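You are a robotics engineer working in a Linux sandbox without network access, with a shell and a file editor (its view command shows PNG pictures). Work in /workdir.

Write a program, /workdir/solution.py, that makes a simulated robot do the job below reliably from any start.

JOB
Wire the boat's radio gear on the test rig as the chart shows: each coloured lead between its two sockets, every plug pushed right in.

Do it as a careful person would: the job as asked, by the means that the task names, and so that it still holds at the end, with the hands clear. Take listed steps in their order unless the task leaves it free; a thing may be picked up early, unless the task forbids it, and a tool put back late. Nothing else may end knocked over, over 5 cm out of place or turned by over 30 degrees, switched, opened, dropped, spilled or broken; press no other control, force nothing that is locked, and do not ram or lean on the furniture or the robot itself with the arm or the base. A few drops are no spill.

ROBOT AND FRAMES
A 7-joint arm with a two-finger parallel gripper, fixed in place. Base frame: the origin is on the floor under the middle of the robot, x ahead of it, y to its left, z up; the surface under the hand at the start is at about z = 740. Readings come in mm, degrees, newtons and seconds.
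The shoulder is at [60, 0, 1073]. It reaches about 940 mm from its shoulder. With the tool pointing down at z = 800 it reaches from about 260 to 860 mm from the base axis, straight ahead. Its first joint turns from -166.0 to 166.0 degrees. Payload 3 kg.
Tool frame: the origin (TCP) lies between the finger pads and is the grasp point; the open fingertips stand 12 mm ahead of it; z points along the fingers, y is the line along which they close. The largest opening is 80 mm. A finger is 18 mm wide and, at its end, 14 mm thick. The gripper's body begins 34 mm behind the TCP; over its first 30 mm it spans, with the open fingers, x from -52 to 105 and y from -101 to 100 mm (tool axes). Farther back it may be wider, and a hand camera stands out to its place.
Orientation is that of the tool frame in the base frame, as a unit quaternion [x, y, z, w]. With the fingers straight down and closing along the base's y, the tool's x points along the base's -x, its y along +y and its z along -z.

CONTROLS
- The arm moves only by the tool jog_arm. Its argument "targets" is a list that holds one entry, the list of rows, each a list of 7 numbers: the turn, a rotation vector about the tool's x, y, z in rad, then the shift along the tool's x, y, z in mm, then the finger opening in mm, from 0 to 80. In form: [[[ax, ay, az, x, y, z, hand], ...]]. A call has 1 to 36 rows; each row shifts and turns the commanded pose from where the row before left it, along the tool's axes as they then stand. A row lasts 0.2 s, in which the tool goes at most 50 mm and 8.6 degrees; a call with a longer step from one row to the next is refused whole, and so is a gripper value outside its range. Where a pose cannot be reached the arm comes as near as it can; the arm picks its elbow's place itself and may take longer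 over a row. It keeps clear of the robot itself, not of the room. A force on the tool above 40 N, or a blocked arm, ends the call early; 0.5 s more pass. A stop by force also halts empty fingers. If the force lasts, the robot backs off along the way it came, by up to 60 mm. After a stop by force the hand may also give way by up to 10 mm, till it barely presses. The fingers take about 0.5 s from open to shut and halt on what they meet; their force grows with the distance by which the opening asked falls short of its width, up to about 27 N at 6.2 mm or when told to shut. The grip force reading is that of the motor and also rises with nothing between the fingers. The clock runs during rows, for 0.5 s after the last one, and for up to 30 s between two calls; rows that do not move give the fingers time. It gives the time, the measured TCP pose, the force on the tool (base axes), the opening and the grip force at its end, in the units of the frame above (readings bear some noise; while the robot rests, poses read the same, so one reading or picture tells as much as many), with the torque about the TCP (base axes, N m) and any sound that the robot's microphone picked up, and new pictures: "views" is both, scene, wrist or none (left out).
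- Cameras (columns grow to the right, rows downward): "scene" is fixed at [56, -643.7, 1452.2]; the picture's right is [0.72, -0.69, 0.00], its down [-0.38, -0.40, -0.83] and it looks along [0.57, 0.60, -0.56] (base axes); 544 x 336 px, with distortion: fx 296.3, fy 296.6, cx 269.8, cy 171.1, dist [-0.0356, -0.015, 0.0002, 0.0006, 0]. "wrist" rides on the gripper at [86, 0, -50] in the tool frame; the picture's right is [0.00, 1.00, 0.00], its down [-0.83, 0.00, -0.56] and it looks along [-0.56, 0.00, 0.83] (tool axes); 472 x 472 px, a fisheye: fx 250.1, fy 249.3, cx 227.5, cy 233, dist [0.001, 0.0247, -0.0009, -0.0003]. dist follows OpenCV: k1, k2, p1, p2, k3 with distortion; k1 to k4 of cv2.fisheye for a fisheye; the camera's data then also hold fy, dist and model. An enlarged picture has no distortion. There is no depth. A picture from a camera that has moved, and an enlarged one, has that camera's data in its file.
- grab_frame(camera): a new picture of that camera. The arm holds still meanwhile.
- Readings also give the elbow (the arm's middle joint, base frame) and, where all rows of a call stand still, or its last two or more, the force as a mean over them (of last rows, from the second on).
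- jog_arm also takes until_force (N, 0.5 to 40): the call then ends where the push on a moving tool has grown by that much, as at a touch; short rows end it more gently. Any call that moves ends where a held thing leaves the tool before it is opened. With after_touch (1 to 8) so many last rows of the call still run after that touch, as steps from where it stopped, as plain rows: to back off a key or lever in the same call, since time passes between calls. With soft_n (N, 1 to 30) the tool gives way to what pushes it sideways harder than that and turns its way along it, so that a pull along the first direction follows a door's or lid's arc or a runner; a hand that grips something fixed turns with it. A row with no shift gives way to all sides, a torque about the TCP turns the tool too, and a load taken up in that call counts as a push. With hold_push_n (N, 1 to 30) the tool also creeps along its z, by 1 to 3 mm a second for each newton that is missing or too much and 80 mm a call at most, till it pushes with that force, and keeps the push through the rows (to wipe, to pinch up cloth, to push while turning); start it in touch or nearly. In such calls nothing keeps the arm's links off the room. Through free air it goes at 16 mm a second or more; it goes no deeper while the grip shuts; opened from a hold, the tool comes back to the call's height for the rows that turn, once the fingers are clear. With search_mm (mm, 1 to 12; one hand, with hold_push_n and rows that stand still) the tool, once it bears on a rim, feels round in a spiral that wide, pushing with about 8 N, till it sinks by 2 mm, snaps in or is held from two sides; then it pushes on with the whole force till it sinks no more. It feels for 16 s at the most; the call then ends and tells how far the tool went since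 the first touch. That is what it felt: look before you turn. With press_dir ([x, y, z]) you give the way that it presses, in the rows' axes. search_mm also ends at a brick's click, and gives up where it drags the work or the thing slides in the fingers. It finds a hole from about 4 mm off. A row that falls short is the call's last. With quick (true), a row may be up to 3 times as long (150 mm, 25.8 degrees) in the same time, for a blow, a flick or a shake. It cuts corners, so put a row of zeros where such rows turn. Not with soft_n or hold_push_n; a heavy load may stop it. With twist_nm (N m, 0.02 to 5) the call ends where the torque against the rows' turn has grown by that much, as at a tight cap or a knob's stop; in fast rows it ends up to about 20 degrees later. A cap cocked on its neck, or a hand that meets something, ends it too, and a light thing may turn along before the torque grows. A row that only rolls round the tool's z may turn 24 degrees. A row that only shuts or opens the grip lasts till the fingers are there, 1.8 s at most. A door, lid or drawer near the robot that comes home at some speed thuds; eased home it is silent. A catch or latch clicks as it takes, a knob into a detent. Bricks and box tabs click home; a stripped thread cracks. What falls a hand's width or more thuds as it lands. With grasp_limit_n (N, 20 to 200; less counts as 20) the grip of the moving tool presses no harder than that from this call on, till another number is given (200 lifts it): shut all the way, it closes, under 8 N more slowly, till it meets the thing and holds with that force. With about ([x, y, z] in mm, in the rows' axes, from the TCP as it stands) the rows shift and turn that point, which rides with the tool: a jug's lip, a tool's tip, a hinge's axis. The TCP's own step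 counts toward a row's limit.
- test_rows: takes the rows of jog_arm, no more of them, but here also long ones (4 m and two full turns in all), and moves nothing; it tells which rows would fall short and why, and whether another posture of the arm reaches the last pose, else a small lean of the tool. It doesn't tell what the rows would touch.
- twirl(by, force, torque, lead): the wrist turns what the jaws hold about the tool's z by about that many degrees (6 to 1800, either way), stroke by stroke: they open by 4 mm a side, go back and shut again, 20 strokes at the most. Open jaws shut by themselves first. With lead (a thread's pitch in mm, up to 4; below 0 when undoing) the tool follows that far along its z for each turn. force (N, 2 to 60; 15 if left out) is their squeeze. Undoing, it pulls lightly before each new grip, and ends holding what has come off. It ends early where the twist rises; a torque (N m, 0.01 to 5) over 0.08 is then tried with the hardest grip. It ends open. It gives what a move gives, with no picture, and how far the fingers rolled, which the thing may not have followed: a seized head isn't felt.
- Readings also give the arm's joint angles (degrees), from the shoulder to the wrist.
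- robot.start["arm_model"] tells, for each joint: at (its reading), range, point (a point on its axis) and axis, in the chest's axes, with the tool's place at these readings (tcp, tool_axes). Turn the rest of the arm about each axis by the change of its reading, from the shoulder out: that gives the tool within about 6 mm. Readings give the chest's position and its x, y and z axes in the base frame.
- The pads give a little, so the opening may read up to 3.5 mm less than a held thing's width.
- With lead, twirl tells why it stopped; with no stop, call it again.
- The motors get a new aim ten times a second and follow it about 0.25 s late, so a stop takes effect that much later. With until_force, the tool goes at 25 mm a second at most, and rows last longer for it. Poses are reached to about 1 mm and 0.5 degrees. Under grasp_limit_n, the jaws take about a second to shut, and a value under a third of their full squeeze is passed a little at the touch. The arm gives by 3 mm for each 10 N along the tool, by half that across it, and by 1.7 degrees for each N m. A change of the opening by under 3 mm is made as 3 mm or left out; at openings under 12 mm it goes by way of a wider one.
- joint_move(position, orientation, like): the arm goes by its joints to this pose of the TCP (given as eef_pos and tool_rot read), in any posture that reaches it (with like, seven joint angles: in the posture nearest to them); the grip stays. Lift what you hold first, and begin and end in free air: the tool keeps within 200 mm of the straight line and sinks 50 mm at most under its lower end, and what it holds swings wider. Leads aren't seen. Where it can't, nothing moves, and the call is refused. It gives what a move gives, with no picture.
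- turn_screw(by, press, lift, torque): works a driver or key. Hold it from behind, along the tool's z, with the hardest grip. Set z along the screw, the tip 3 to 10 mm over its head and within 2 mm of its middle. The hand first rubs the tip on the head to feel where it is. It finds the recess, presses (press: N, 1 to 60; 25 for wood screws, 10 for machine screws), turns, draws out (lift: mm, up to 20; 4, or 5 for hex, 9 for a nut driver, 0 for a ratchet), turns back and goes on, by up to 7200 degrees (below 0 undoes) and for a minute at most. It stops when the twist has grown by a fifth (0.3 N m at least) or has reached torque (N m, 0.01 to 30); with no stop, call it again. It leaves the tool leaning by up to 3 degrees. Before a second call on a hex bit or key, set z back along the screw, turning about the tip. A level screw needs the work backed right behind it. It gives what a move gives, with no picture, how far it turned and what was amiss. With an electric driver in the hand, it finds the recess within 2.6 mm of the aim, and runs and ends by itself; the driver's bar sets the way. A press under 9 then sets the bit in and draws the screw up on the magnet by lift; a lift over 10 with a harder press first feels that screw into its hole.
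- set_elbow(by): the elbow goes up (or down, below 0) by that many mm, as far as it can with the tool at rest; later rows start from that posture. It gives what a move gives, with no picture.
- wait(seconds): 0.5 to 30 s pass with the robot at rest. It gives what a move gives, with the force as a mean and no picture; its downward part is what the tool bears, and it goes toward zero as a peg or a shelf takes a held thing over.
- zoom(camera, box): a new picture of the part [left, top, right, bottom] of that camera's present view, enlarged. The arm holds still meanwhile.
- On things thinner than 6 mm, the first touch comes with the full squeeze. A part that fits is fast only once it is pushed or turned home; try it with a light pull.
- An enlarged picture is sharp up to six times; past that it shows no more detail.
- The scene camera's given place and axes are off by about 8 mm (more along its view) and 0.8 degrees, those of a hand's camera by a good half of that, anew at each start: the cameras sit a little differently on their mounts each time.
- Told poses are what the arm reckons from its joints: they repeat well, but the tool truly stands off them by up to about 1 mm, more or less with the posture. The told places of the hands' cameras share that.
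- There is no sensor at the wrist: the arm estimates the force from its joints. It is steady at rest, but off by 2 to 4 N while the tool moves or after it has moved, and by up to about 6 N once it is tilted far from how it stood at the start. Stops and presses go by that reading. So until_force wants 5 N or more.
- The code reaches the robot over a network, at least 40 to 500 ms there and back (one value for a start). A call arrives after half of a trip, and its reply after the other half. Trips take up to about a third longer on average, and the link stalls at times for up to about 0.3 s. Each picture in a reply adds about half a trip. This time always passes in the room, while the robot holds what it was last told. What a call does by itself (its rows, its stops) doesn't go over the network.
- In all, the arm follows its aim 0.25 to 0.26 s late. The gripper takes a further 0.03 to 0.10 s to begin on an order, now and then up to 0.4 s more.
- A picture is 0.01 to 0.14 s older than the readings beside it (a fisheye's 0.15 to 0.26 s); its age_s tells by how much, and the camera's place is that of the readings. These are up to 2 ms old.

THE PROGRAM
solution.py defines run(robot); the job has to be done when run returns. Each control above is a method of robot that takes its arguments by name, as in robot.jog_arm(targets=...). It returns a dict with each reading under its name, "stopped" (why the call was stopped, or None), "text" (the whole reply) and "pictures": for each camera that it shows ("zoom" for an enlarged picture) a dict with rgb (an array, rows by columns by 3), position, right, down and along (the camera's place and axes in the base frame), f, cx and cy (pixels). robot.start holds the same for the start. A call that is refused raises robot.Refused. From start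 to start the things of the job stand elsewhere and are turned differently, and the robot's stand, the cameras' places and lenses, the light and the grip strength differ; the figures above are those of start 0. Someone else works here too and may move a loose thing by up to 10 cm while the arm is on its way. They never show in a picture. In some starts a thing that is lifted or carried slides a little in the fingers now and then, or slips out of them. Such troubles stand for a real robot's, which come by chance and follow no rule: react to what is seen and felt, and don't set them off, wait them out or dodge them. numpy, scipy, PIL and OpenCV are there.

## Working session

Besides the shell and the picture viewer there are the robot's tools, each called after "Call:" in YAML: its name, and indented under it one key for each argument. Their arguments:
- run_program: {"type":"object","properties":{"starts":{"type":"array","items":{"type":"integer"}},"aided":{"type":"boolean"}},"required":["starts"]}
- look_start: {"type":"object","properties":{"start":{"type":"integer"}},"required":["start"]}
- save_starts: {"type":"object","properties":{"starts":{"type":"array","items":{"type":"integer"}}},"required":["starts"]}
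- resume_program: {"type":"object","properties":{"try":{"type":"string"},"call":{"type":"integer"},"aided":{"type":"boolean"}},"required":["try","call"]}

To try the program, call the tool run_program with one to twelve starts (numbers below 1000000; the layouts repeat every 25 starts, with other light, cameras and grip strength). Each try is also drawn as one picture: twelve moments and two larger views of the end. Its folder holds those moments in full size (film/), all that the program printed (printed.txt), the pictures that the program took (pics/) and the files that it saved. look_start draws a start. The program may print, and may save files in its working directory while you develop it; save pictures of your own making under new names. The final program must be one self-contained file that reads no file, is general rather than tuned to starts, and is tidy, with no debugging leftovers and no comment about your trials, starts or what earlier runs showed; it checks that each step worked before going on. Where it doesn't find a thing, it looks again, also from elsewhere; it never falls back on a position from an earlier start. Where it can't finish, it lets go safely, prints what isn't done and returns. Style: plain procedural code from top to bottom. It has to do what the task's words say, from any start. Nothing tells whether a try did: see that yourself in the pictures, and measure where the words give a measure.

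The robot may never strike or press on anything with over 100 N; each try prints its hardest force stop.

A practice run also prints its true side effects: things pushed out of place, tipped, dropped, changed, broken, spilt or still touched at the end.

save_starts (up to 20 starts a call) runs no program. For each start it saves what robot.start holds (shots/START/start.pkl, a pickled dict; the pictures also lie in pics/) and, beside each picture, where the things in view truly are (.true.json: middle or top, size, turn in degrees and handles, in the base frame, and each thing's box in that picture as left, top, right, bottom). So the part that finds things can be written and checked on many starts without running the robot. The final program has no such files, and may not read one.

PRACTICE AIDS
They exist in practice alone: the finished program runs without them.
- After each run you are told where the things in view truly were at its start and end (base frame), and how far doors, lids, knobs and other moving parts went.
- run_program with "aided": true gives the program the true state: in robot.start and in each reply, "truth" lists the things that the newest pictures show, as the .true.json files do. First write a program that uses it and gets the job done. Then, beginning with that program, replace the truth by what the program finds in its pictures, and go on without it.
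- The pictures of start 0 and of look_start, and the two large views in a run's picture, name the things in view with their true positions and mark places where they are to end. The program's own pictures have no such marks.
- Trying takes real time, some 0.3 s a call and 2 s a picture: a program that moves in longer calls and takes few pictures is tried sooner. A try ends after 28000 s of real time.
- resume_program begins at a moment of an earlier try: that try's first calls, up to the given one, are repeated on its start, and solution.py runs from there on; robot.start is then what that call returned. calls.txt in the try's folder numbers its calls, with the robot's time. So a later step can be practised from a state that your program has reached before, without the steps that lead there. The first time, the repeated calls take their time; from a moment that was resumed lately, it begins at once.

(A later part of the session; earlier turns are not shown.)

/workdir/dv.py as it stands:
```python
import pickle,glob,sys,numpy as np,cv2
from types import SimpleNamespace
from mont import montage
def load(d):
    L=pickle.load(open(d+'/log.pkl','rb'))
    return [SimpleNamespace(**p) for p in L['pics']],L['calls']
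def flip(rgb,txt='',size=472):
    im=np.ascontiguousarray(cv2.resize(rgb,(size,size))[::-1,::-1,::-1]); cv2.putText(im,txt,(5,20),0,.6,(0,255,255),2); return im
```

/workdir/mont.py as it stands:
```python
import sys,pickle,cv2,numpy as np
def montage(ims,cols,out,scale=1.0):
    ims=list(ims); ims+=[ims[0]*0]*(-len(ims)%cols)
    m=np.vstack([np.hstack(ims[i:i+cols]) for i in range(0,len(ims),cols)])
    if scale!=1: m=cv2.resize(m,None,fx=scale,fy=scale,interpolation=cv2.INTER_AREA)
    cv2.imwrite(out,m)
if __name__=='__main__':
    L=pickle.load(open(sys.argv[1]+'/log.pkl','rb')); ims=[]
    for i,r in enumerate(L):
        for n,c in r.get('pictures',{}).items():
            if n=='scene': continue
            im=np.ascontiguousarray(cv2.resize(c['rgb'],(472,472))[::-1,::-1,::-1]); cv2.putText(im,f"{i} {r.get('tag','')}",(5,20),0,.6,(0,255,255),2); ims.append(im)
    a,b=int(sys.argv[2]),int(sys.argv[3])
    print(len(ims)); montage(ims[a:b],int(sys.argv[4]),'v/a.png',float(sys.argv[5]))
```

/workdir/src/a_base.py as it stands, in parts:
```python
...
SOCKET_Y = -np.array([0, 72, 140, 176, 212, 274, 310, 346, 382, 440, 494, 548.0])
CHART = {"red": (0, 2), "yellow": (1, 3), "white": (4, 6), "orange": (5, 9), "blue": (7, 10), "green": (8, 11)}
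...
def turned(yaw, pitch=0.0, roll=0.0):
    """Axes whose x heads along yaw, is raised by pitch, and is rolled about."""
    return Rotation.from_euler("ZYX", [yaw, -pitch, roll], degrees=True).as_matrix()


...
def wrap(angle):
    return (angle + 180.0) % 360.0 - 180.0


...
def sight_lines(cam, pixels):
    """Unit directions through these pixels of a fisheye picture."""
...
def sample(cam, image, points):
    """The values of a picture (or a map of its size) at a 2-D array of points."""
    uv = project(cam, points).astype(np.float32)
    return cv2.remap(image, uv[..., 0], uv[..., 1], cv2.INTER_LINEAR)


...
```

View /workdir/v/a.png

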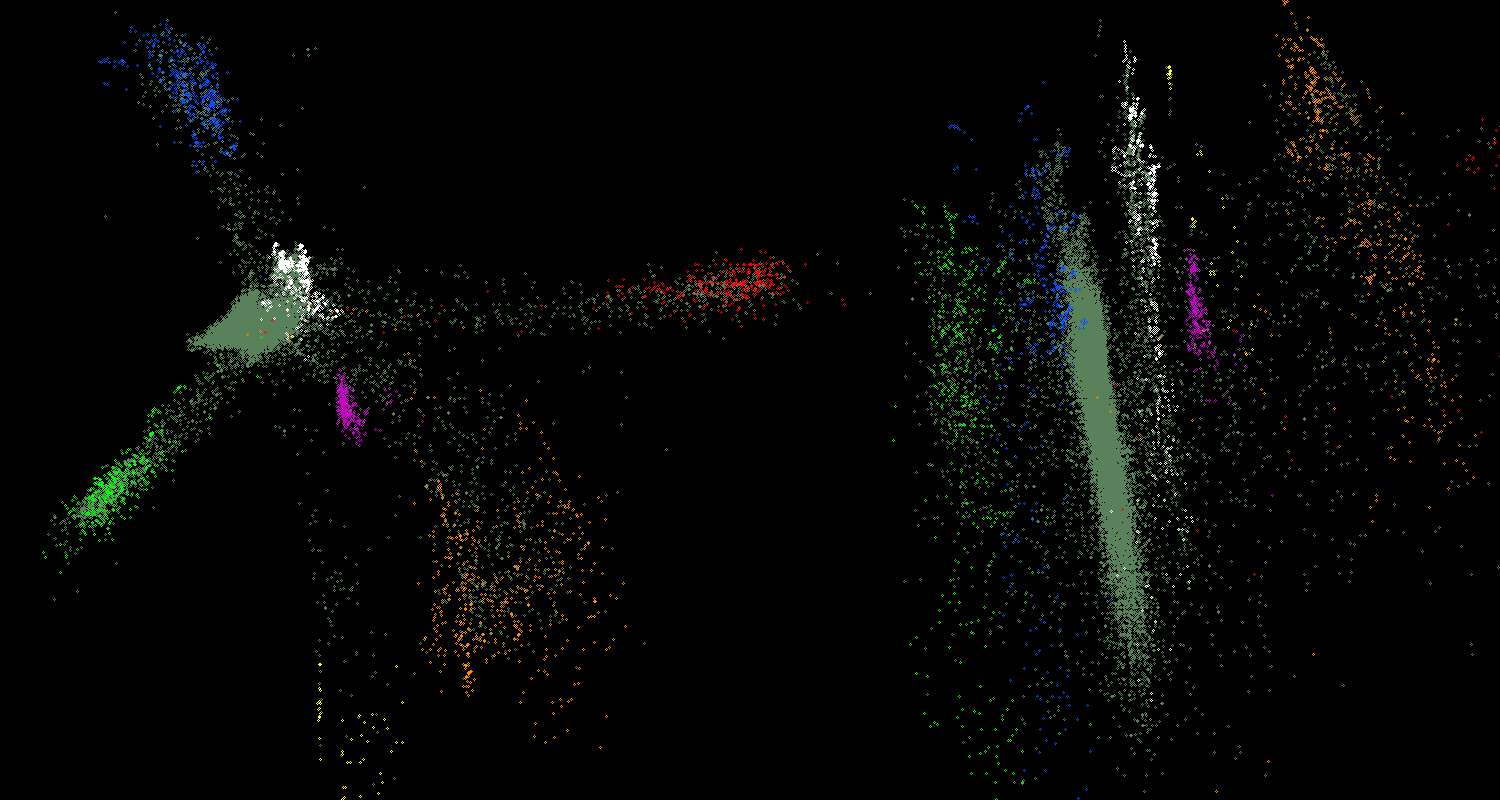

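```bash
cd /workdir; cat > src/b_see.py <<'EOF'


# ---------------------------------------------------------------- seeing leads

# Hue (degrees, from and to) and strength of each lead's tint against the bench, in log red/green and blue/green.
HUES = {"red": (-18, 25, 1.5), "orange": (-65, -20, 1.1), "yellow": (-100, -66, 1.3),
        "green": (-165, -105, 0.65), "blue": (78, 135, 0.8)}
PLUG_HALF = np.array([11.0, 6.5, 6.5])
PIN = 10.0


def flat_grid(xs, ys, z):
    x, y = np.meshgrid(xs, ys, indexing="ij")
    return np.stack([x, y, np.full_like(x, z, dtype=float)], -1)


def colour_maps(job, cam):
    """For each lead, how much of its colour (0 to 1) every pixel has; and where the bare bench shows."""
    if not hasattr(cam, "maps"):
        light = np.log(cv2.GaussianBlur(cam.rgb.astype(np.float32), (0, 0), 0.6) + 6.0)
        tint = np.dstack([light[..., 0] - light[..., 1], light[..., 2] - light[..., 1], light.max(2)])
        if cam.fisheye is not None and cam.place[2] > job.bench + 170:
            below = cam.place * [1, 1, 0] + flat_grid(np.arange(-40, 100, 5.0), np.arange(-100, 100, 5.0), job.bench)
            job.bench_tint = np.median(sample(cam, tint, below).reshape(-1, 3), 0)
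        red, blue, bright = np.moveaxis(tint - job.bench_tint, 2, 0)
        hue, strength = np.degrees(np.arctan2(blue, red)), np.hypot(red, blue)
        cam.maps = {name: np.clip(strength / full, 0, 1) * np.clip(np.minimum(hue - low, high - hue) / 4 + 0.5, 0, 1)
                    for name, (low, high, full) in HUES.items()}
        neutral = np.clip((0.34 - np.hypot(red - 0.15, blue - 0.17)) / 0.08, 0, 1)
        cam.maps["white"] = np.clip((red + blue + 0.3 * bright) / 0.55, 0, 1) * neutral
        cam.bare = ((np.hypot(red + 0.17 * bright, blue) < 0.17) & (bright > -1.2)).astype(np.float32)
    return cam.maps


def plug_edges():
    """Short pieces of the plug's rounded edges and of the sides of its sleeve, in the plug's own frame."""
    rounding, unit, pieces = 1.3, np.eye(3), []
    core = PLUG_HALF - rounding
    for k, count in enumerate((7, 4, 4)):
        for u in (unit[k - 1], -unit[k - 1]):
            for v in (unit[k - 2], -unit[k - 2]):
                pieces += [((u + v + unit[k] * t) * core, unit[k], u, v, rounding, 2 * core[k] / count)
                           for t in (np.arange(count) + 0.5) * 2 / count - 1]
    for x, radius in ((-14.0, 3.4), (-17.0, 3.0), (-20.0, 2.6), (-23.5, 1.8)):
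        pieces += [(unit[0] * x, unit[0], side, side, radius, 3.0) for side in (unit[1], -unit[1])]
    return [np.array(column) for column in zip(*pieces)]


PLUG_EDGES = plug_edges()


def outline_match(cam, colour_map, places, axes):
    """For each plug pose, how well its outline runs along the border of that colour (up to 1)."""
    points, along, face_a, face_b, radius, length = PLUG_EDGES
    sight = points - np.einsum("nji,nj->ni", axes, cam.place - places)[:, None]
    out = np.cross(along, sight / np.linalg.norm(sight, axis=2, keepdims=True))
    size = np.linalg.norm(out, axis=2) + 1e-9
    out *= (np.sign((out * (face_a + face_b)).sum(2)) / size)[..., None]
    weight = size * length * ((out * face_a).sum(2) > 0) * ((out * face_b).sum(2) > 0)
    edge = places[:, None] + (points + out * radius[:, None]) @ axes.transpose(0, 2, 1)
    out = out @ axes.transpose(0, 2, 1)
    pixel = np.linalg.norm(cam.place - places[0]) / cam.focal[0]
    step = sum(sample(cam, colour_map, edge - out * d) - sample(cam, colour_map, edge + out * d)
               for d in (1.3 * pixel, 0.6 + 1.5 * pixel, 2.6)) / 3
    return (step * weight).sum(1) / weight.sum(1)


def fit_plug(cam, colour_map, place, axes, spread, rounds=12, count=160):
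    """The plug pose near a guess that best fits a picture: (place, axes, match).

    spread gives the guess's uncertainty along the plug's axes and in yaw, pitch and roll.
    """
    spread, dice = np.array(spread, float), np.random.default_rng(0)

    def poses(change):
        turn = Rotation.from_euler("ZYX", change[:, 3:] * [1, -1, 1], degrees=True).as_matrix()
        return place + change[:, :3] @ axes.T, axes @ turn

    mean, cov = np.zeros(6), np.eye(6)
    for _ in range(rounds):
        trials = dice.multivariate_normal(mean, cov, count)
        merit = outline_match(cam, colour_map, *poses(trials * spread)) - 0.004 * (trials ** 2).sum(1)
        best = trials[np.argsort(-merit)[:count // 7]]
        mean, cov = best.mean(0), 0.2 * cov + 0.8 * (best - mean).T @ (best - mean) / len(best)
    places, turns = poses(mean[None] * spread)
    return places[0], turns[0], outline_match(cam, colour_map, places, turns)[0]


def heading_of(axes):
    return np.degrees(np.arctan2(axes[1, 0], axes[0, 0]))


def plugs_in(job, cam, colour):
    """The plugs of one colour that a picture shows lying on the bench, the clearest first."""
    colour_map, z = colour_maps(job, cam)[colour], job.bench + PLUG_HALF[2]
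    grid = cam.place * [1, 1, 0] + flat_grid(np.arange(-130, 290, 2.0), np.arange(-190, 190, 2.0), z)
    flat = sample(cam, colour_map, grid)
    blob = cv2.GaussianBlur(flat, (0, 0), 2.2) - 0.7 * cv2.blur(flat, (25, 25))
    peaks = np.argwhere((blob > 0.3) & (blob >= cv2.dilate(blob, np.ones((9, 9)))))
    peaks = [grid[i, j] for i, j in sorted(peaks, key=lambda ij: -blob[tuple(ij)])]
    turns = np.array([turned(yaw) for yaw in range(0, 360, 12)])
    shifts = flat_grid([-3.0, 0.0, 3.0], [-3.0, 0.0, 3.0], 0.0).reshape(-1, 3)
    found = []
    for peak in [p for p in peaks if not (p[0] > -8 and SOCKET_Y[-1] - 30 < p[1] < 40)][:7]:
        places, axes = peak + np.tile(shifts, (len(turns), 1)), np.repeat(turns, len(shifts), 0)
        match = outline_match(cam, colour_map, places, axes)
        if match.max() < 0.2:
            continue
        k = match.argmax()
        fits = [fit_plug(cam, colour_map, places[k], axes[k] @ turned(flip), [2.5, 1.5, 0, 8, 0, 0], 5, 70) for flip in (0, 180)]
        place, axes, match = max(fits, key=lambda fit: fit[2])
        found.append(SimpleNamespace(colour=colour, place=place, yaw=heading_of(axes), match=match, cam=cam))
    return sorted(found, key=lambda plug: -plug.match)
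EOF
cat > t9.py <<'EOF'
from dv import *
import json,time
exec(open('src/a_base.py').read()+open('src/b_see.py').read())
ims=[]
for s in (1,2,7,8,9,14,19,23):
    P,C=load(f'runs/006_start{s}')
    T={(t['name'].split()[0],tuple(t['centre']),t['yaw']) for c in ('scene','wrist') for t in json.load(open(f'shots/{s}/pics/000_{c}.true.json'))['things'] if 'plug' in t['name']}
    job=SimpleNamespace(bench=P[-1].bench); t0=time.time(); good=[];bad=[]
    for c in P[-4:-1]:
        o,F=c.frame
        for col in CHART:
            for p in plugs_in(job,c,col):
                q=F@p.place+o; y=p.yaw+heading_of(F)
                m=[(np.array(t[1][:2])-q[:2],wrap(y-t[2]-90)) for t in T if t[0]==col and np.linalg.norm(np.array(t[1][:2])-q[:2])<8]
                if m: good.append((p.match,np.linalg.norm(m[0][0]),abs(m[0][1])))
                else: bad.append(f'{col[0]}{p.match:.2f}@{p.place[0]:.0f},{p.place[1]:.0f}')
    g=np.array(good); print(s,len(g),'match',np.percentile(g[:,0],[0,10,50]).round(2),'pos',np.percentile(g[:,1],[50,100]).round(1),'yaw',np.percentile(g[:,2],[50,100]).round(1),' '.join(bad),round(time.time()-t0,1))
    if s in (1,14,19,23):
      for c in (P[-4],P[-3]):
        COL={'red':(255,0,0),'yellow':(255,255,0),'white':(255,255,255),'orange':(255,128,0),'blue':(0,80,255),'green':(0,255,0)}
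        v=sum(c.maps[k][...,None]*np.array(COL[k]) for k in COL)+c.bare[...,None]*np.array([0,40,40])
        ims.append(flip(np.clip(v,0,255).astype(np.uint8),str(s)))
montage(ims,4,'v/a.png',.9)
EOF
python3 t9.py
```

```text
1 12 match [0.59 0.68 0.75] pos [2.1 3. ] yaw [1.3 4.2] y0.28@48,-643 w0.55@64,-719 w0.42@51,-755 o0.39@-170,-710 o0.38@6,-654 o0.38@5,-653 o0.37@69,-653 o0.32@-143,-703 o0.29@57,-648 b0.36@-146,-492 b0.36@-95,-517 b0.34@-163,-491 b0.33@-183,-515 b0.28@-189,-521 g0.79@-24,-443 g0.77@-53,-400 g0.38@-71,-479 g0.35@-103,-427 g0.31@-154,-475 w0.38@-188,-243 w0.38@-171,-253 w0.35@-171,-191 w0.31@-230,-184 w0.28@-252,-192 o0.36@-194,-107 o0.32@-108,-120 o0.31@-193,-115 o0.29@-178,-142 o0.25@-164,-139 g0.82@-24,-444 g0.81@-53,-401 g0.28@-69,-461 g0.27@-83,-486 g0.24@-92,-421 g0.24@-104,-428 r0.38@-186,-34 r0.35@-232,28 r0.34@-195,17 r0.27@-263,23 y0.34@-150,65 y0.31@-214,114 y0.31@-154,118 y0.28@-181,116 y0.26@-234,105 w0.30@-161,-202 w0.24@-197,-182 o0.34@-102,-127 o0.33@-107,-65 o0.32@-118,-67 2.4
2 13 match [0.62 0.65 0.74] pos [1.2 3.1] yaw [1.  5.5] y0.24@46,-651 o0.36@-171,-710 o0.31@57,-649 o0.30@72,-654 o0.25@-139,-703 b0.40@-161,-536 b0.40@-170,-596 g0.80@-75,-407 g0.46@-51,-365 g0.33@-111,-385 g0.32@-154,-367 w0.41@-164,-184 w0.40@-156,-237 w0.40@-137,-243 w0.35@-195,-196 w0.33@-220,-192 o0.34@-84,-189 o0.33@-143,-143 o0.33@-99,-138 o0.29@-160,-151 o0.26@-166,-203 g0.82@-76,-407 g0.81@-52,-361 g0.37@-89,-346 g0.34@-176,-348 g0.28@-173,-313 r0.37@-162,-6 r0.36@-201,7 r0.36@-169,-57 r0.33@-239,-1 r0.33@-219,9 w0.37@60,170 w0.34@-194,-194 w0.29@-233,-211 w0.28@-149,-187 w0.28@67,125 w0.26@-226,-191 o0.32@-88,-143 o0.31@-75,-194 2.0
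7 12 match [0.7  0.71 0.76] pos [1.2 1.7] yaw [1.6 3. ] y0.27@47,-646 w0.43@53,-747 w0.42@57,-725 o0.37@-171,-710 o0.35@5,-653 o0.33@7,-653 o0.33@69,-653 o0.29@-143,-704 b0.42@-203,-545 g0.85@-129,-386 g0.83@-102,-431 g0.39@-183,-416 g0.32@-226,-443 w0.36@-84,-197 w0.34@-114,-187 w0.32@-156,-242 w0.32@-147,-179 o0.33@-144,-164 o0.32@-161,-110 o0.31@-96,-162 o0.28@-175,-117 o0.27@-171,-172 g0.79@-101,-432 g0.75@-128,-388 g0.33@-140,-461 g0.33@-171,-404 g0.32@-178,-421 g0.31@-168,-478 g0.27@-228,-480 r0.36@-133,-4 r0.33@-129,-49 r0.31@-114,-53 y0.30@-116,92 y0.25@-150,148 y0.25@-179,142 w0.33@-80,-209 w0.32@-112,-196 w0.25@-145,-184 o0.32@-129,-100 o0.30@-101,-98 o0.30@-101,-160 o0.26@-156,-170 1.9
8 12 match [0.65 0.66 0.69] pos [1.1 2.2] yaw [0.9 3.1] w0.40@51,-744 o0.43@68,-653 o0.34@6,-652 o0.34@-171,-709 o0.33@57,-650 o0.32@-133,-705 b0.41@-182,-542 b0.39@-216,-553 b0.39@-170,-601 b0.36@-231,-548 b0.35@-254,-566 g0.78@-108,-462 g0.77@-78,-419 g0.30@-121,-401 g0.28@-150,-444 g0.25@-145,-368 w0.39@-76,-277 w0.38@-81,-218 w0.36@-148,-230 w0.36@-159,-234 w0.35@-149,-278 o0.29@-158,-109 o0.26@-77,-144 o0.26@-147,-152 o0.22@-126,-152 g0.80@-108,-463 g0.77@-79,-420 g0.39@-119,-396 g0.36@-161,-431 g0.35@-149,-363 g0.34@-145,-443 r0.35@-142,10 r0.35@-165,-32 r0.35@-142,-42 r0.28@-192,26 r0.27@-206,14 w0.31@73,168 o0.34@-100,18 o0.30@-73,-96 o0.30@-72,-149 o0.25@-122,12 1.8
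9 11 match [0.72 0.74 0.77] pos [2.7 3.8] yaw [1.2 3.6] y0.33@63,-652 w0.53@63,-719 w0.41@48,-756 o0.38@68,-653 o0.36@-171,-710 o0.35@6,-653 o0.35@57,-650 o0.31@-1,-650 o0.30@-143,-704 b0.35@-97,-628 b0.35@-78,-556 b0.35@-64,-605 b0.31@-119,-634 b0.28@-156,-587 g0.83@-94,-494 g0.80@-76,-445 g0.33@-113,-426 g0.30@-198,-463 g0.29@-162,-406 g0.29@-130,-433 g0.27@-197,-405 w0.39@-84,-293 w0.38@-79,-233 w0.36@-66,-234 w0.32@-159,-242 w0.29@-165,-264 o0.30@-199,-134 o0.30@-174,-147 o0.29@-227,-145 o0.27@-247,-140 o0.24@-263,-100 g0.81@-76,-446 g0.37@-155,-416 g0.35@-136,-425 g0.34@-112,-425 g0.33@-142,-480 g0.28@-203,-452 g0.26@-173,-464 r0.35@-124,-16 r0.34@-119,-25 r0.33@-103,-30 r0.32@-124,45 r0.28@-101,25 o0.34@-192,-142 o0.34@-194,-87 o0.33@-177,-143 1.9
14 13 match [0.63 0.67 0.7 ] pos [1.7 2.3] yaw [2.4 5.4] w0.44@60,-724 w0.37@51,-756 o0.37@69,-652 o0.36@6,-653 o0.35@58,-649 o0.33@-170,-711 o0.23@-139,-704 b0.36@-181,-400 b0.33@-181,-441 b0.33@-208,-381 b0.32@-220,-436 b0.29@-262,-396 g0.73@-60,-400 g0.33@-122,-369 g0.30@-183,-380 g0.30@-106,-433 w0.39@-67,-292 w0.38@-76,-234 w0.30@-163,-261 w0.30@-157,-254 w0.26@-165,-287 o0.35@-128,-108 o0.34@-152,-99 b0.40@-178,-396 b0.35@-186,-449 b0.33@-214,-373 b0.29@-198,-434 b0.26@-261,-424 g0.75@-85,-356 g0.73@-58,-401 g0.35@-182,-377 g0.32@-134,-380 g0.32@-183,-436 g0.28@-161,-443 g0.26@-106,-416 r0.39@-185,-31 r0.36@-179,-85 y0.28@-75,32 y0.25@-56,70 o0.42@-155,-47 o0.35@-149,-110 o0.34@-172,-94 o0.32@-200,-80 o0.28@-204,-61 1.9
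19 12 match [0.64 0.68 0.74] pos [0.9 2.7] yaw [1.1 4.9] w0.44@50,-758 o0.38@-172,-709 o0.31@58,-649 o0.30@2,-651 o0.30@-133,-705 b0.42@-83,-584 b0.38@-80,-532 b0.35@-133,-521 b0.33@-156,-573 b0.32@-166,-552 g0.85@-158,-377 w0.42@-165,-276 w0.42@-108,-282 w0.38@-109,-230 w0.37@-169,-219 w0.36@-184,-271 o0.32@-172,-177 o0.32@-207,-121 o0.32@-165,-124 o0.29@-144,-137 o0.27@-231,-129 g0.83@-137,-329 g0.79@-157,-378 g0.45@-182,-314 g0.44@-233,-289 g0.38@-235,-350 g0.36@-257,-330 g0.32@-261,-291 r0.41@-212,-14 r0.39@-168,-25 r0.38@-235,-6 r0.32@-200,41 r0.28@-244,32 w0.38@54,162 w0.28@61,120 o0.36@-158,-131 o0.35@-184,-126 o0.25@-157,-179 1.7
23 13 match [0.66 0.68 0.73] pos [0.6 2.3] yaw [1.5 4. ] y0.35@45,-646 y0.27@-16,-644 w0.36@48,-755 w0.35@57,-724 o0.40@-170,-709 o0.27@-143,-701 o0.25@-115,-705 o0.25@-96,-704 g0.31@-290,-367 r0.30@-229,-147 r0.26@-199,-122 r0.26@-268,-95 w0.39@-165,-311 w0.34@-225,-238 o0.32@-193,-106 o0.30@-162,-123 o0.29@-136,-117 o0.29@-184,-134 o0.25@-122,-119 b0.32@-191,-449 b0.25@-230,-421 b0.23@-268,-474 g0.68@-194,-348 g0.68@-195,-348 g0.63@-205,-296 g0.62@-208,-296 g0.43@-251,-308 g0.42@-268,-303 g0.37@-245,-351 r0.33@-200,-131 r0.33@-193,-116 y0.31@-214,47 y0.30@-143,47 y0.29@-135,100 y0.24@-220,88 o0.33@-143,-125 o0.30@-98,-59 1.7
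```

View /workdir/v/a.png

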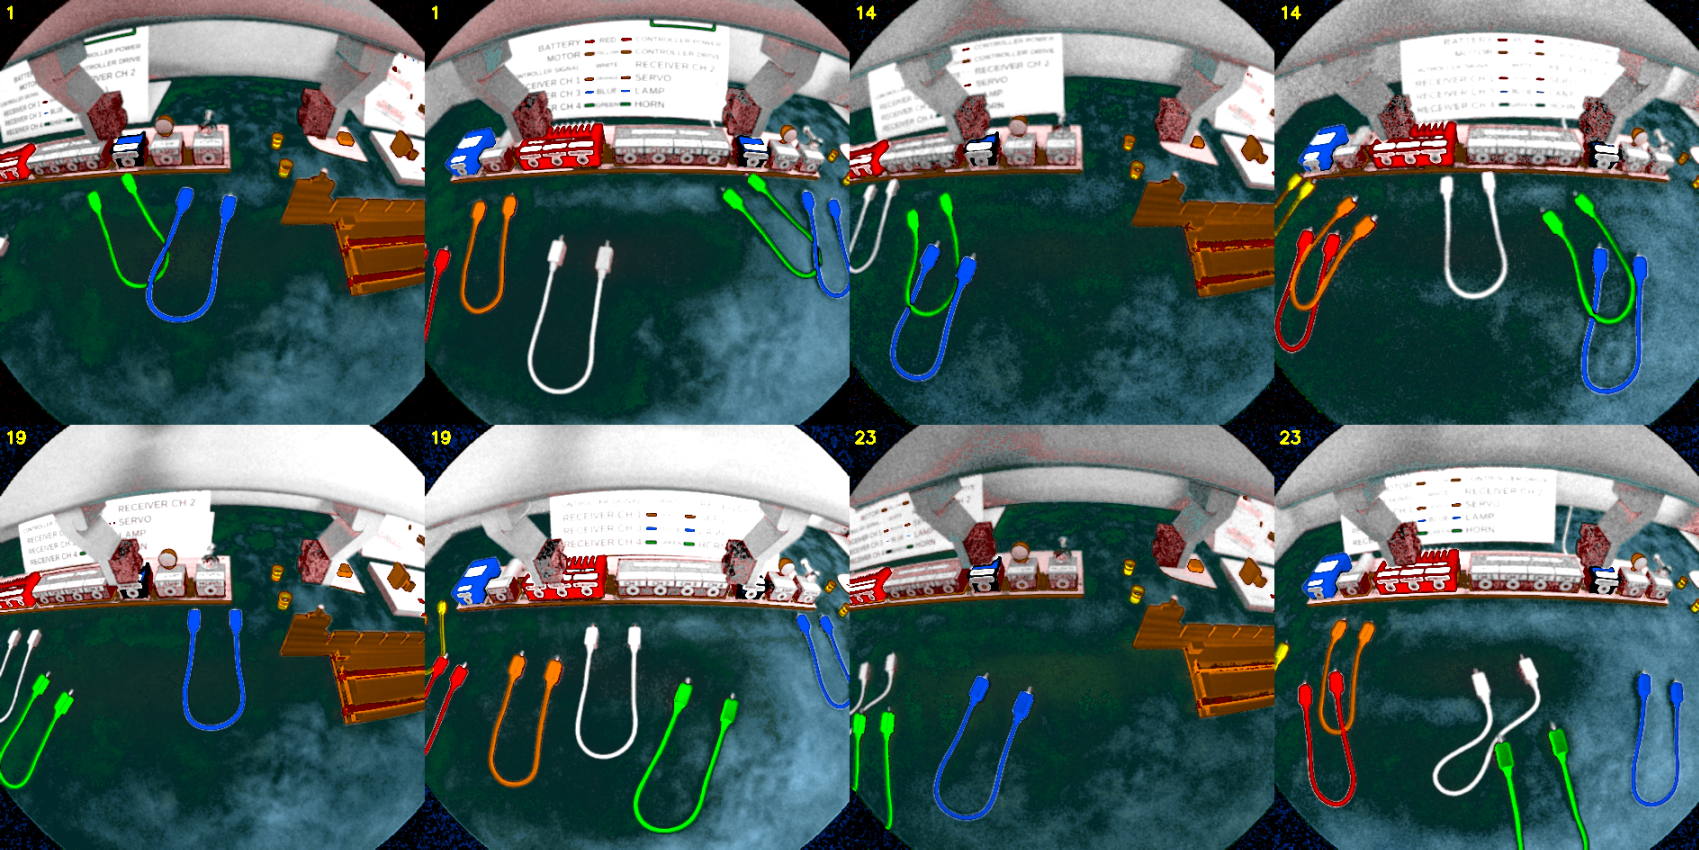

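```bash
cd /workdir; python3 - <<'EOF'
s=open('src/b_see.py').read()
a=s.index('HUES ='); b=s.index('PLUG_HALF =')
s=s[:a]+'''HUES = {"red": (-11, 25, 1.5), "orange": (-60, -11, 1.15), "yellow": (-100, -60, 1.3),
        "green": (-165, -105, 0.65), "blue": (76, 135, 0.8)}
'''+s[b:]
a=s.index('        red, blue, bright ='); b=s.index('def plug_edges')
s=s[:a]+'''        red, blue, bright = np.moveaxis(tint - job.bench_tint, 2, 0)
        red = red + 0.2 * bright
        hue, strength = np.degrees(np.arctan2(blue, red)), np.hypot(red, blue)
        cam.maps = {name: np.clip(strength / full, 0, 1) * np.clip(np.minimum(hue - low, high - hue) / 4 + 0.5, 0, 1)
                    for name, (low, high, full) in HUES.items()}
        neutral = np.clip((0.34 - np.hypot(red - 0.22, blue - 0.19)) / 0.06, 0, 1)
        pale = np.clip(red + blue + 0.15 * bright, 0, None) * neutral
        width = int(0.25 * cam.focal[0]) | 1
        sheen = np.minimum(cv2.morphologyEx(cv2.blur(pale, (5, 5)), cv2.MORPH_OPEN, np.ones((width, width))), 0.3)
        cam.maps["white"] = np.clip((pale - sheen) / (0.55 - 0.7 * sheen), 0, 1)
        cam.bare = ((np.hypot(red - 0.02, blue - 0.03) < 0.17) & (bright > -1.2)).astype(np.float32)
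    return cam.maps


'''+s[b:]
a=s.index('def plugs_in')
s=s[:a]+'''def plugs_in(job, cam, colour):
    """The plugs of one colour that a picture shows lying on the bench, the clearest first."""
    colour_map, z = colour_maps(job, cam)[colour], job.bench + PLUG_HALF[2]
    grid = cam.place * [1, 1, 0] + flat_grid(np.arange(-130, 290, 2.0), np.arange(-190, 190, 2.0), z)
    flat = sample(cam, colour_map, grid)
    blob = cv2.GaussianBlur(flat, (0, 0), 2.2) - 0.7 * cv2.blur(flat, (25, 25))
    peaks = np.argwhere((blob > 0.35) & (blob >= cv2.dilate(blob, np.ones((9, 9)))))
    peaks = [grid[i, j] for i, j in sorted(peaks, key=lambda ij: -blob[tuple(ij)])]
    turns = np.array([turned(yaw) for yaw in range(0, 360, 12)])
    shifts = flat_grid([-3.0, 0.0, 3.0], [-3.0, 0.0, 3.0], 0.0).reshape(-1, 3)
    body = flat_grid(np.arange(-8, 9, 2.0), np.arange(-4.5, 5, 1.5), 0.0)
    found = []
    for peak in [p for p in peaks if height_at(job, p, job.relief) < job.bench + 20][:5]:
        places, axes = peak + np.tile(shifts, (len(turns), 1)), np.repeat(turns, len(shifts), 0)
        k = outline_match(cam, colour_map, places, axes).argmax()
        fits = [fit_plug(cam, colour_map, places[k], axes[k] @ turned(flip), [2.5, 1.5, 0, 8, 0, 0], 5, 70) for flip in (0, 180)]
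        place, axes, match = max(fits, key=lambda fit: fit[2])
        filled = np.mean(sample(cam, colour_map, place + body @ axes.T) > 0.6)
        if match > 0.4 and filled > 0.55:
            found.append(SimpleNamespace(colour=colour, place=place, yaw=heading_of(axes), match=match * filled, cam=cam))
    return sorted(found, key=lambda plug: -plug.match)


# ---------------------------------------------------------------- room for the hand

MAP_X, MAP_Y = np.arange(-460, 200, 4.0), np.arange(-860, 400, 4.0)
# The rig's own shape, as blocks: x from and to, y from and to, height over the bench.
RIG_BLOCKS = [(-4, 100, -575, 40, 10), (1, 90, -570, 28, 45), (20, 80, -470, -115, 56),
              (16, 70, -570, -475, 76), (45, 90, -400, -365, 125)]


def map_obstacles(job, views):
    """Chart how high things may stand round the rig: space is free where the bench shows through it."""
    clear = []
    for cam in views:
        colour_maps(job, cam)
        bulky = cv2.morphologyEx(1 - cam.bare, cv2.MORPH_OPEN, np.ones((3, 3)))
        leads = cv2.dilate((np.max(list(cam.maps.values()), 0) > 0.6).astype(np.float32), np.ones((3, 3)))
        solid = cv2.morphologyEx(bulky, cv2.MORPH_OPEN, np.ones((23, 23)))
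        clear.append(1 - np.maximum(solid, bulky * (1 - leads)))
    rise = np.full((len(MAP_X), len(MAP_Y)), 400.0)
    for z in np.arange(150, -1, -5.0):
        grid = flat_grid(MAP_X, MAP_Y, job.bench + z)
        rise[np.any([sample(cam, image, grid) > 0.9 for cam, image in zip(views, clear)], 0)] = z
    rise = cv2.morphologyEx(rise, cv2.MORPH_OPEN, np.ones((3, 3)))
    x, y, _ = np.moveaxis(flat_grid(MAP_X, MAP_Y, 0.0), 2, 0)
    rise[(x > -30) & (x < 125) & (y > -595) & (y < 60)] = 0
    rise = cv2.dilate(rise, np.ones((3, 3)))
    for x0, x1, y0, y1, top in RIG_BLOCKS:
        rise[(x >= x0) & (x <= x1) & (y >= y0) & (y <= y1)] = top
    job.relief = job.bench + rise


def height_at(job, points, relief):
    i = np.clip(np.rint((points[..., 0] - MAP_X[0]) / 4), 0, len(MAP_X) - 1).astype(int)
    j = np.clip(np.rint((points[..., 1] - MAP_Y[0]) / 4), 0, len(MAP_Y) - 1).astype(int)
    return relief[i, j]
'''
open('src/b_see.py','w').write(s)
EOF
cat > t9.py <<'EOF'
from dv import *
import json,time
exec(open('src/a_base.py').read()+open('src/b_see.py').read())
ims=[]
for s in (1,2,7,8,9,14,19,23):
    P,C=load(f'runs/006_start{s}')
    T={(t['name'].split()[0],tuple(t['centre']),t['yaw']) for c in ('scene','wrist') for t in json.load(open(f'shots/{s}/pics/000_{c}.true.json'))['things'] if 'plug' in t['name']}
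    job=SimpleNamespace(bench=P[-1].bench); t0=time.time(); good=[];bad=[]
    map_obstacles(job,P[-4:])
    v=cv2.applyColorMap(np.clip((job.relief-job.bench)*2,0,255).astype(np.uint8),cv2.COLORMAP_JET)
    for x,y in ((-86,-628),(-86,-670),(-175,-693),(0,200),(0,300)): v[int((x+460)/4),int((y+860)/4)]=255
    ims.append(cv2.resize(v[::-1,::-1],None,fx=2,fy=2,interpolation=0))
    for c in P[-4:-1]:
        o,F=c.frame
        for col in CHART:
            for p in plugs_in(job,c,col):
                q=F@p.place+o; y=p.yaw+heading_of(F)
                m=[(np.array(t[1][:2])-q[:2],wrap(y-t[2]-90)) for t in T if t[0]==col and np.linalg.norm(np.array(t[1][:2])-q[:2])<8]
                if m: good.append((p.match,np.linalg.norm(m[0][0]),abs(m[0][1])))
                elif not(col=='green' and p.match>.6): bad.append(f'{col[0]}{p.match:.2f}@{p.place[0]:.0f},{p.place[1]:.0f}')
    g=np.array(good); print(s,len(g),'match',np.percentile(g[:,0],[0,10,50]).round(2),'pos',np.percentile(g[:,1],[50,100]).round(1),'yaw',np.percentile(g[:,2],[50,100]).round(1),' '.join(bad[:6]),round(time.time()-t0,1))
montage(ims[:6],3,'v/a.png',.9)
# triangulate lamp / horn / antenna tops
P,C=load('runs/007_start0')
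def tri(obs):
    A=np.zeros((3,3));b=np.zeros(3)
    for c,uv in obs:
        d=sight_lines(c,np.array([471-uv[0]/.9,471-uv[1]/.9])); M=np.eye(3)-np.outer(d,d); A+=M;b+=M@c.place
    return np.linalg.solve(A,b).round(0)
a,b=P[-2],P[-1]
print('lamp top',tri([(a,(1512-1274,125)),(b,(1512-1274,640-425))]),'horn',tri([(a,(1577-1274,135)),(b,(1569-1274,640-425))]),'ant',tri([(a,(1436-1274,99)),(b,(1414-1274,567-425))]))
EOF
python3 t9.py
```

```text
1 12 match [0.59 0.71 0.75] pos [2.1 2.8] yaw [1.  3.4] w0.58@64,-719 w0.49@48,-762 1.6
2 13 match [0.6  0.62 0.75] pos [1.2 1.9] yaw [0.8 4.8] w0.49@85,-569 w0.40@61,170 b0.53@42,30 1.5
7 12 match [0.7  0.73 0.77] pos [1.1 1.7] yaw [1.3 3.2] w0.46@56,-726 1.1
8 12 match [0.64 0.65 0.68] pos [1.  2.1] yaw [0.8 3.5]  1.4
9 11 match [0.72 0.73 0.76] pos [2.8 4. ] yaw [0.9 2.3] w0.55@62,-719 w0.44@48,-756 1.5
14 14 match [0.4  0.66 0.69] pos [1.8 3.3] yaw [  1.6 123.4] w0.45@59,-726 2.0
19 12 match [0.62 0.66 0.77] pos [0.8 2.9] yaw [0.7 2.4] w0.41@54,162 1.3
23 13 match [0.67 0.69 0.73] pos [0.9 1.9] yaw [1.  3.1]  1.5
lamp top [  23. -493.  814.] horn [  26. -549.  807.] ant [  87. -407.  842.]
```

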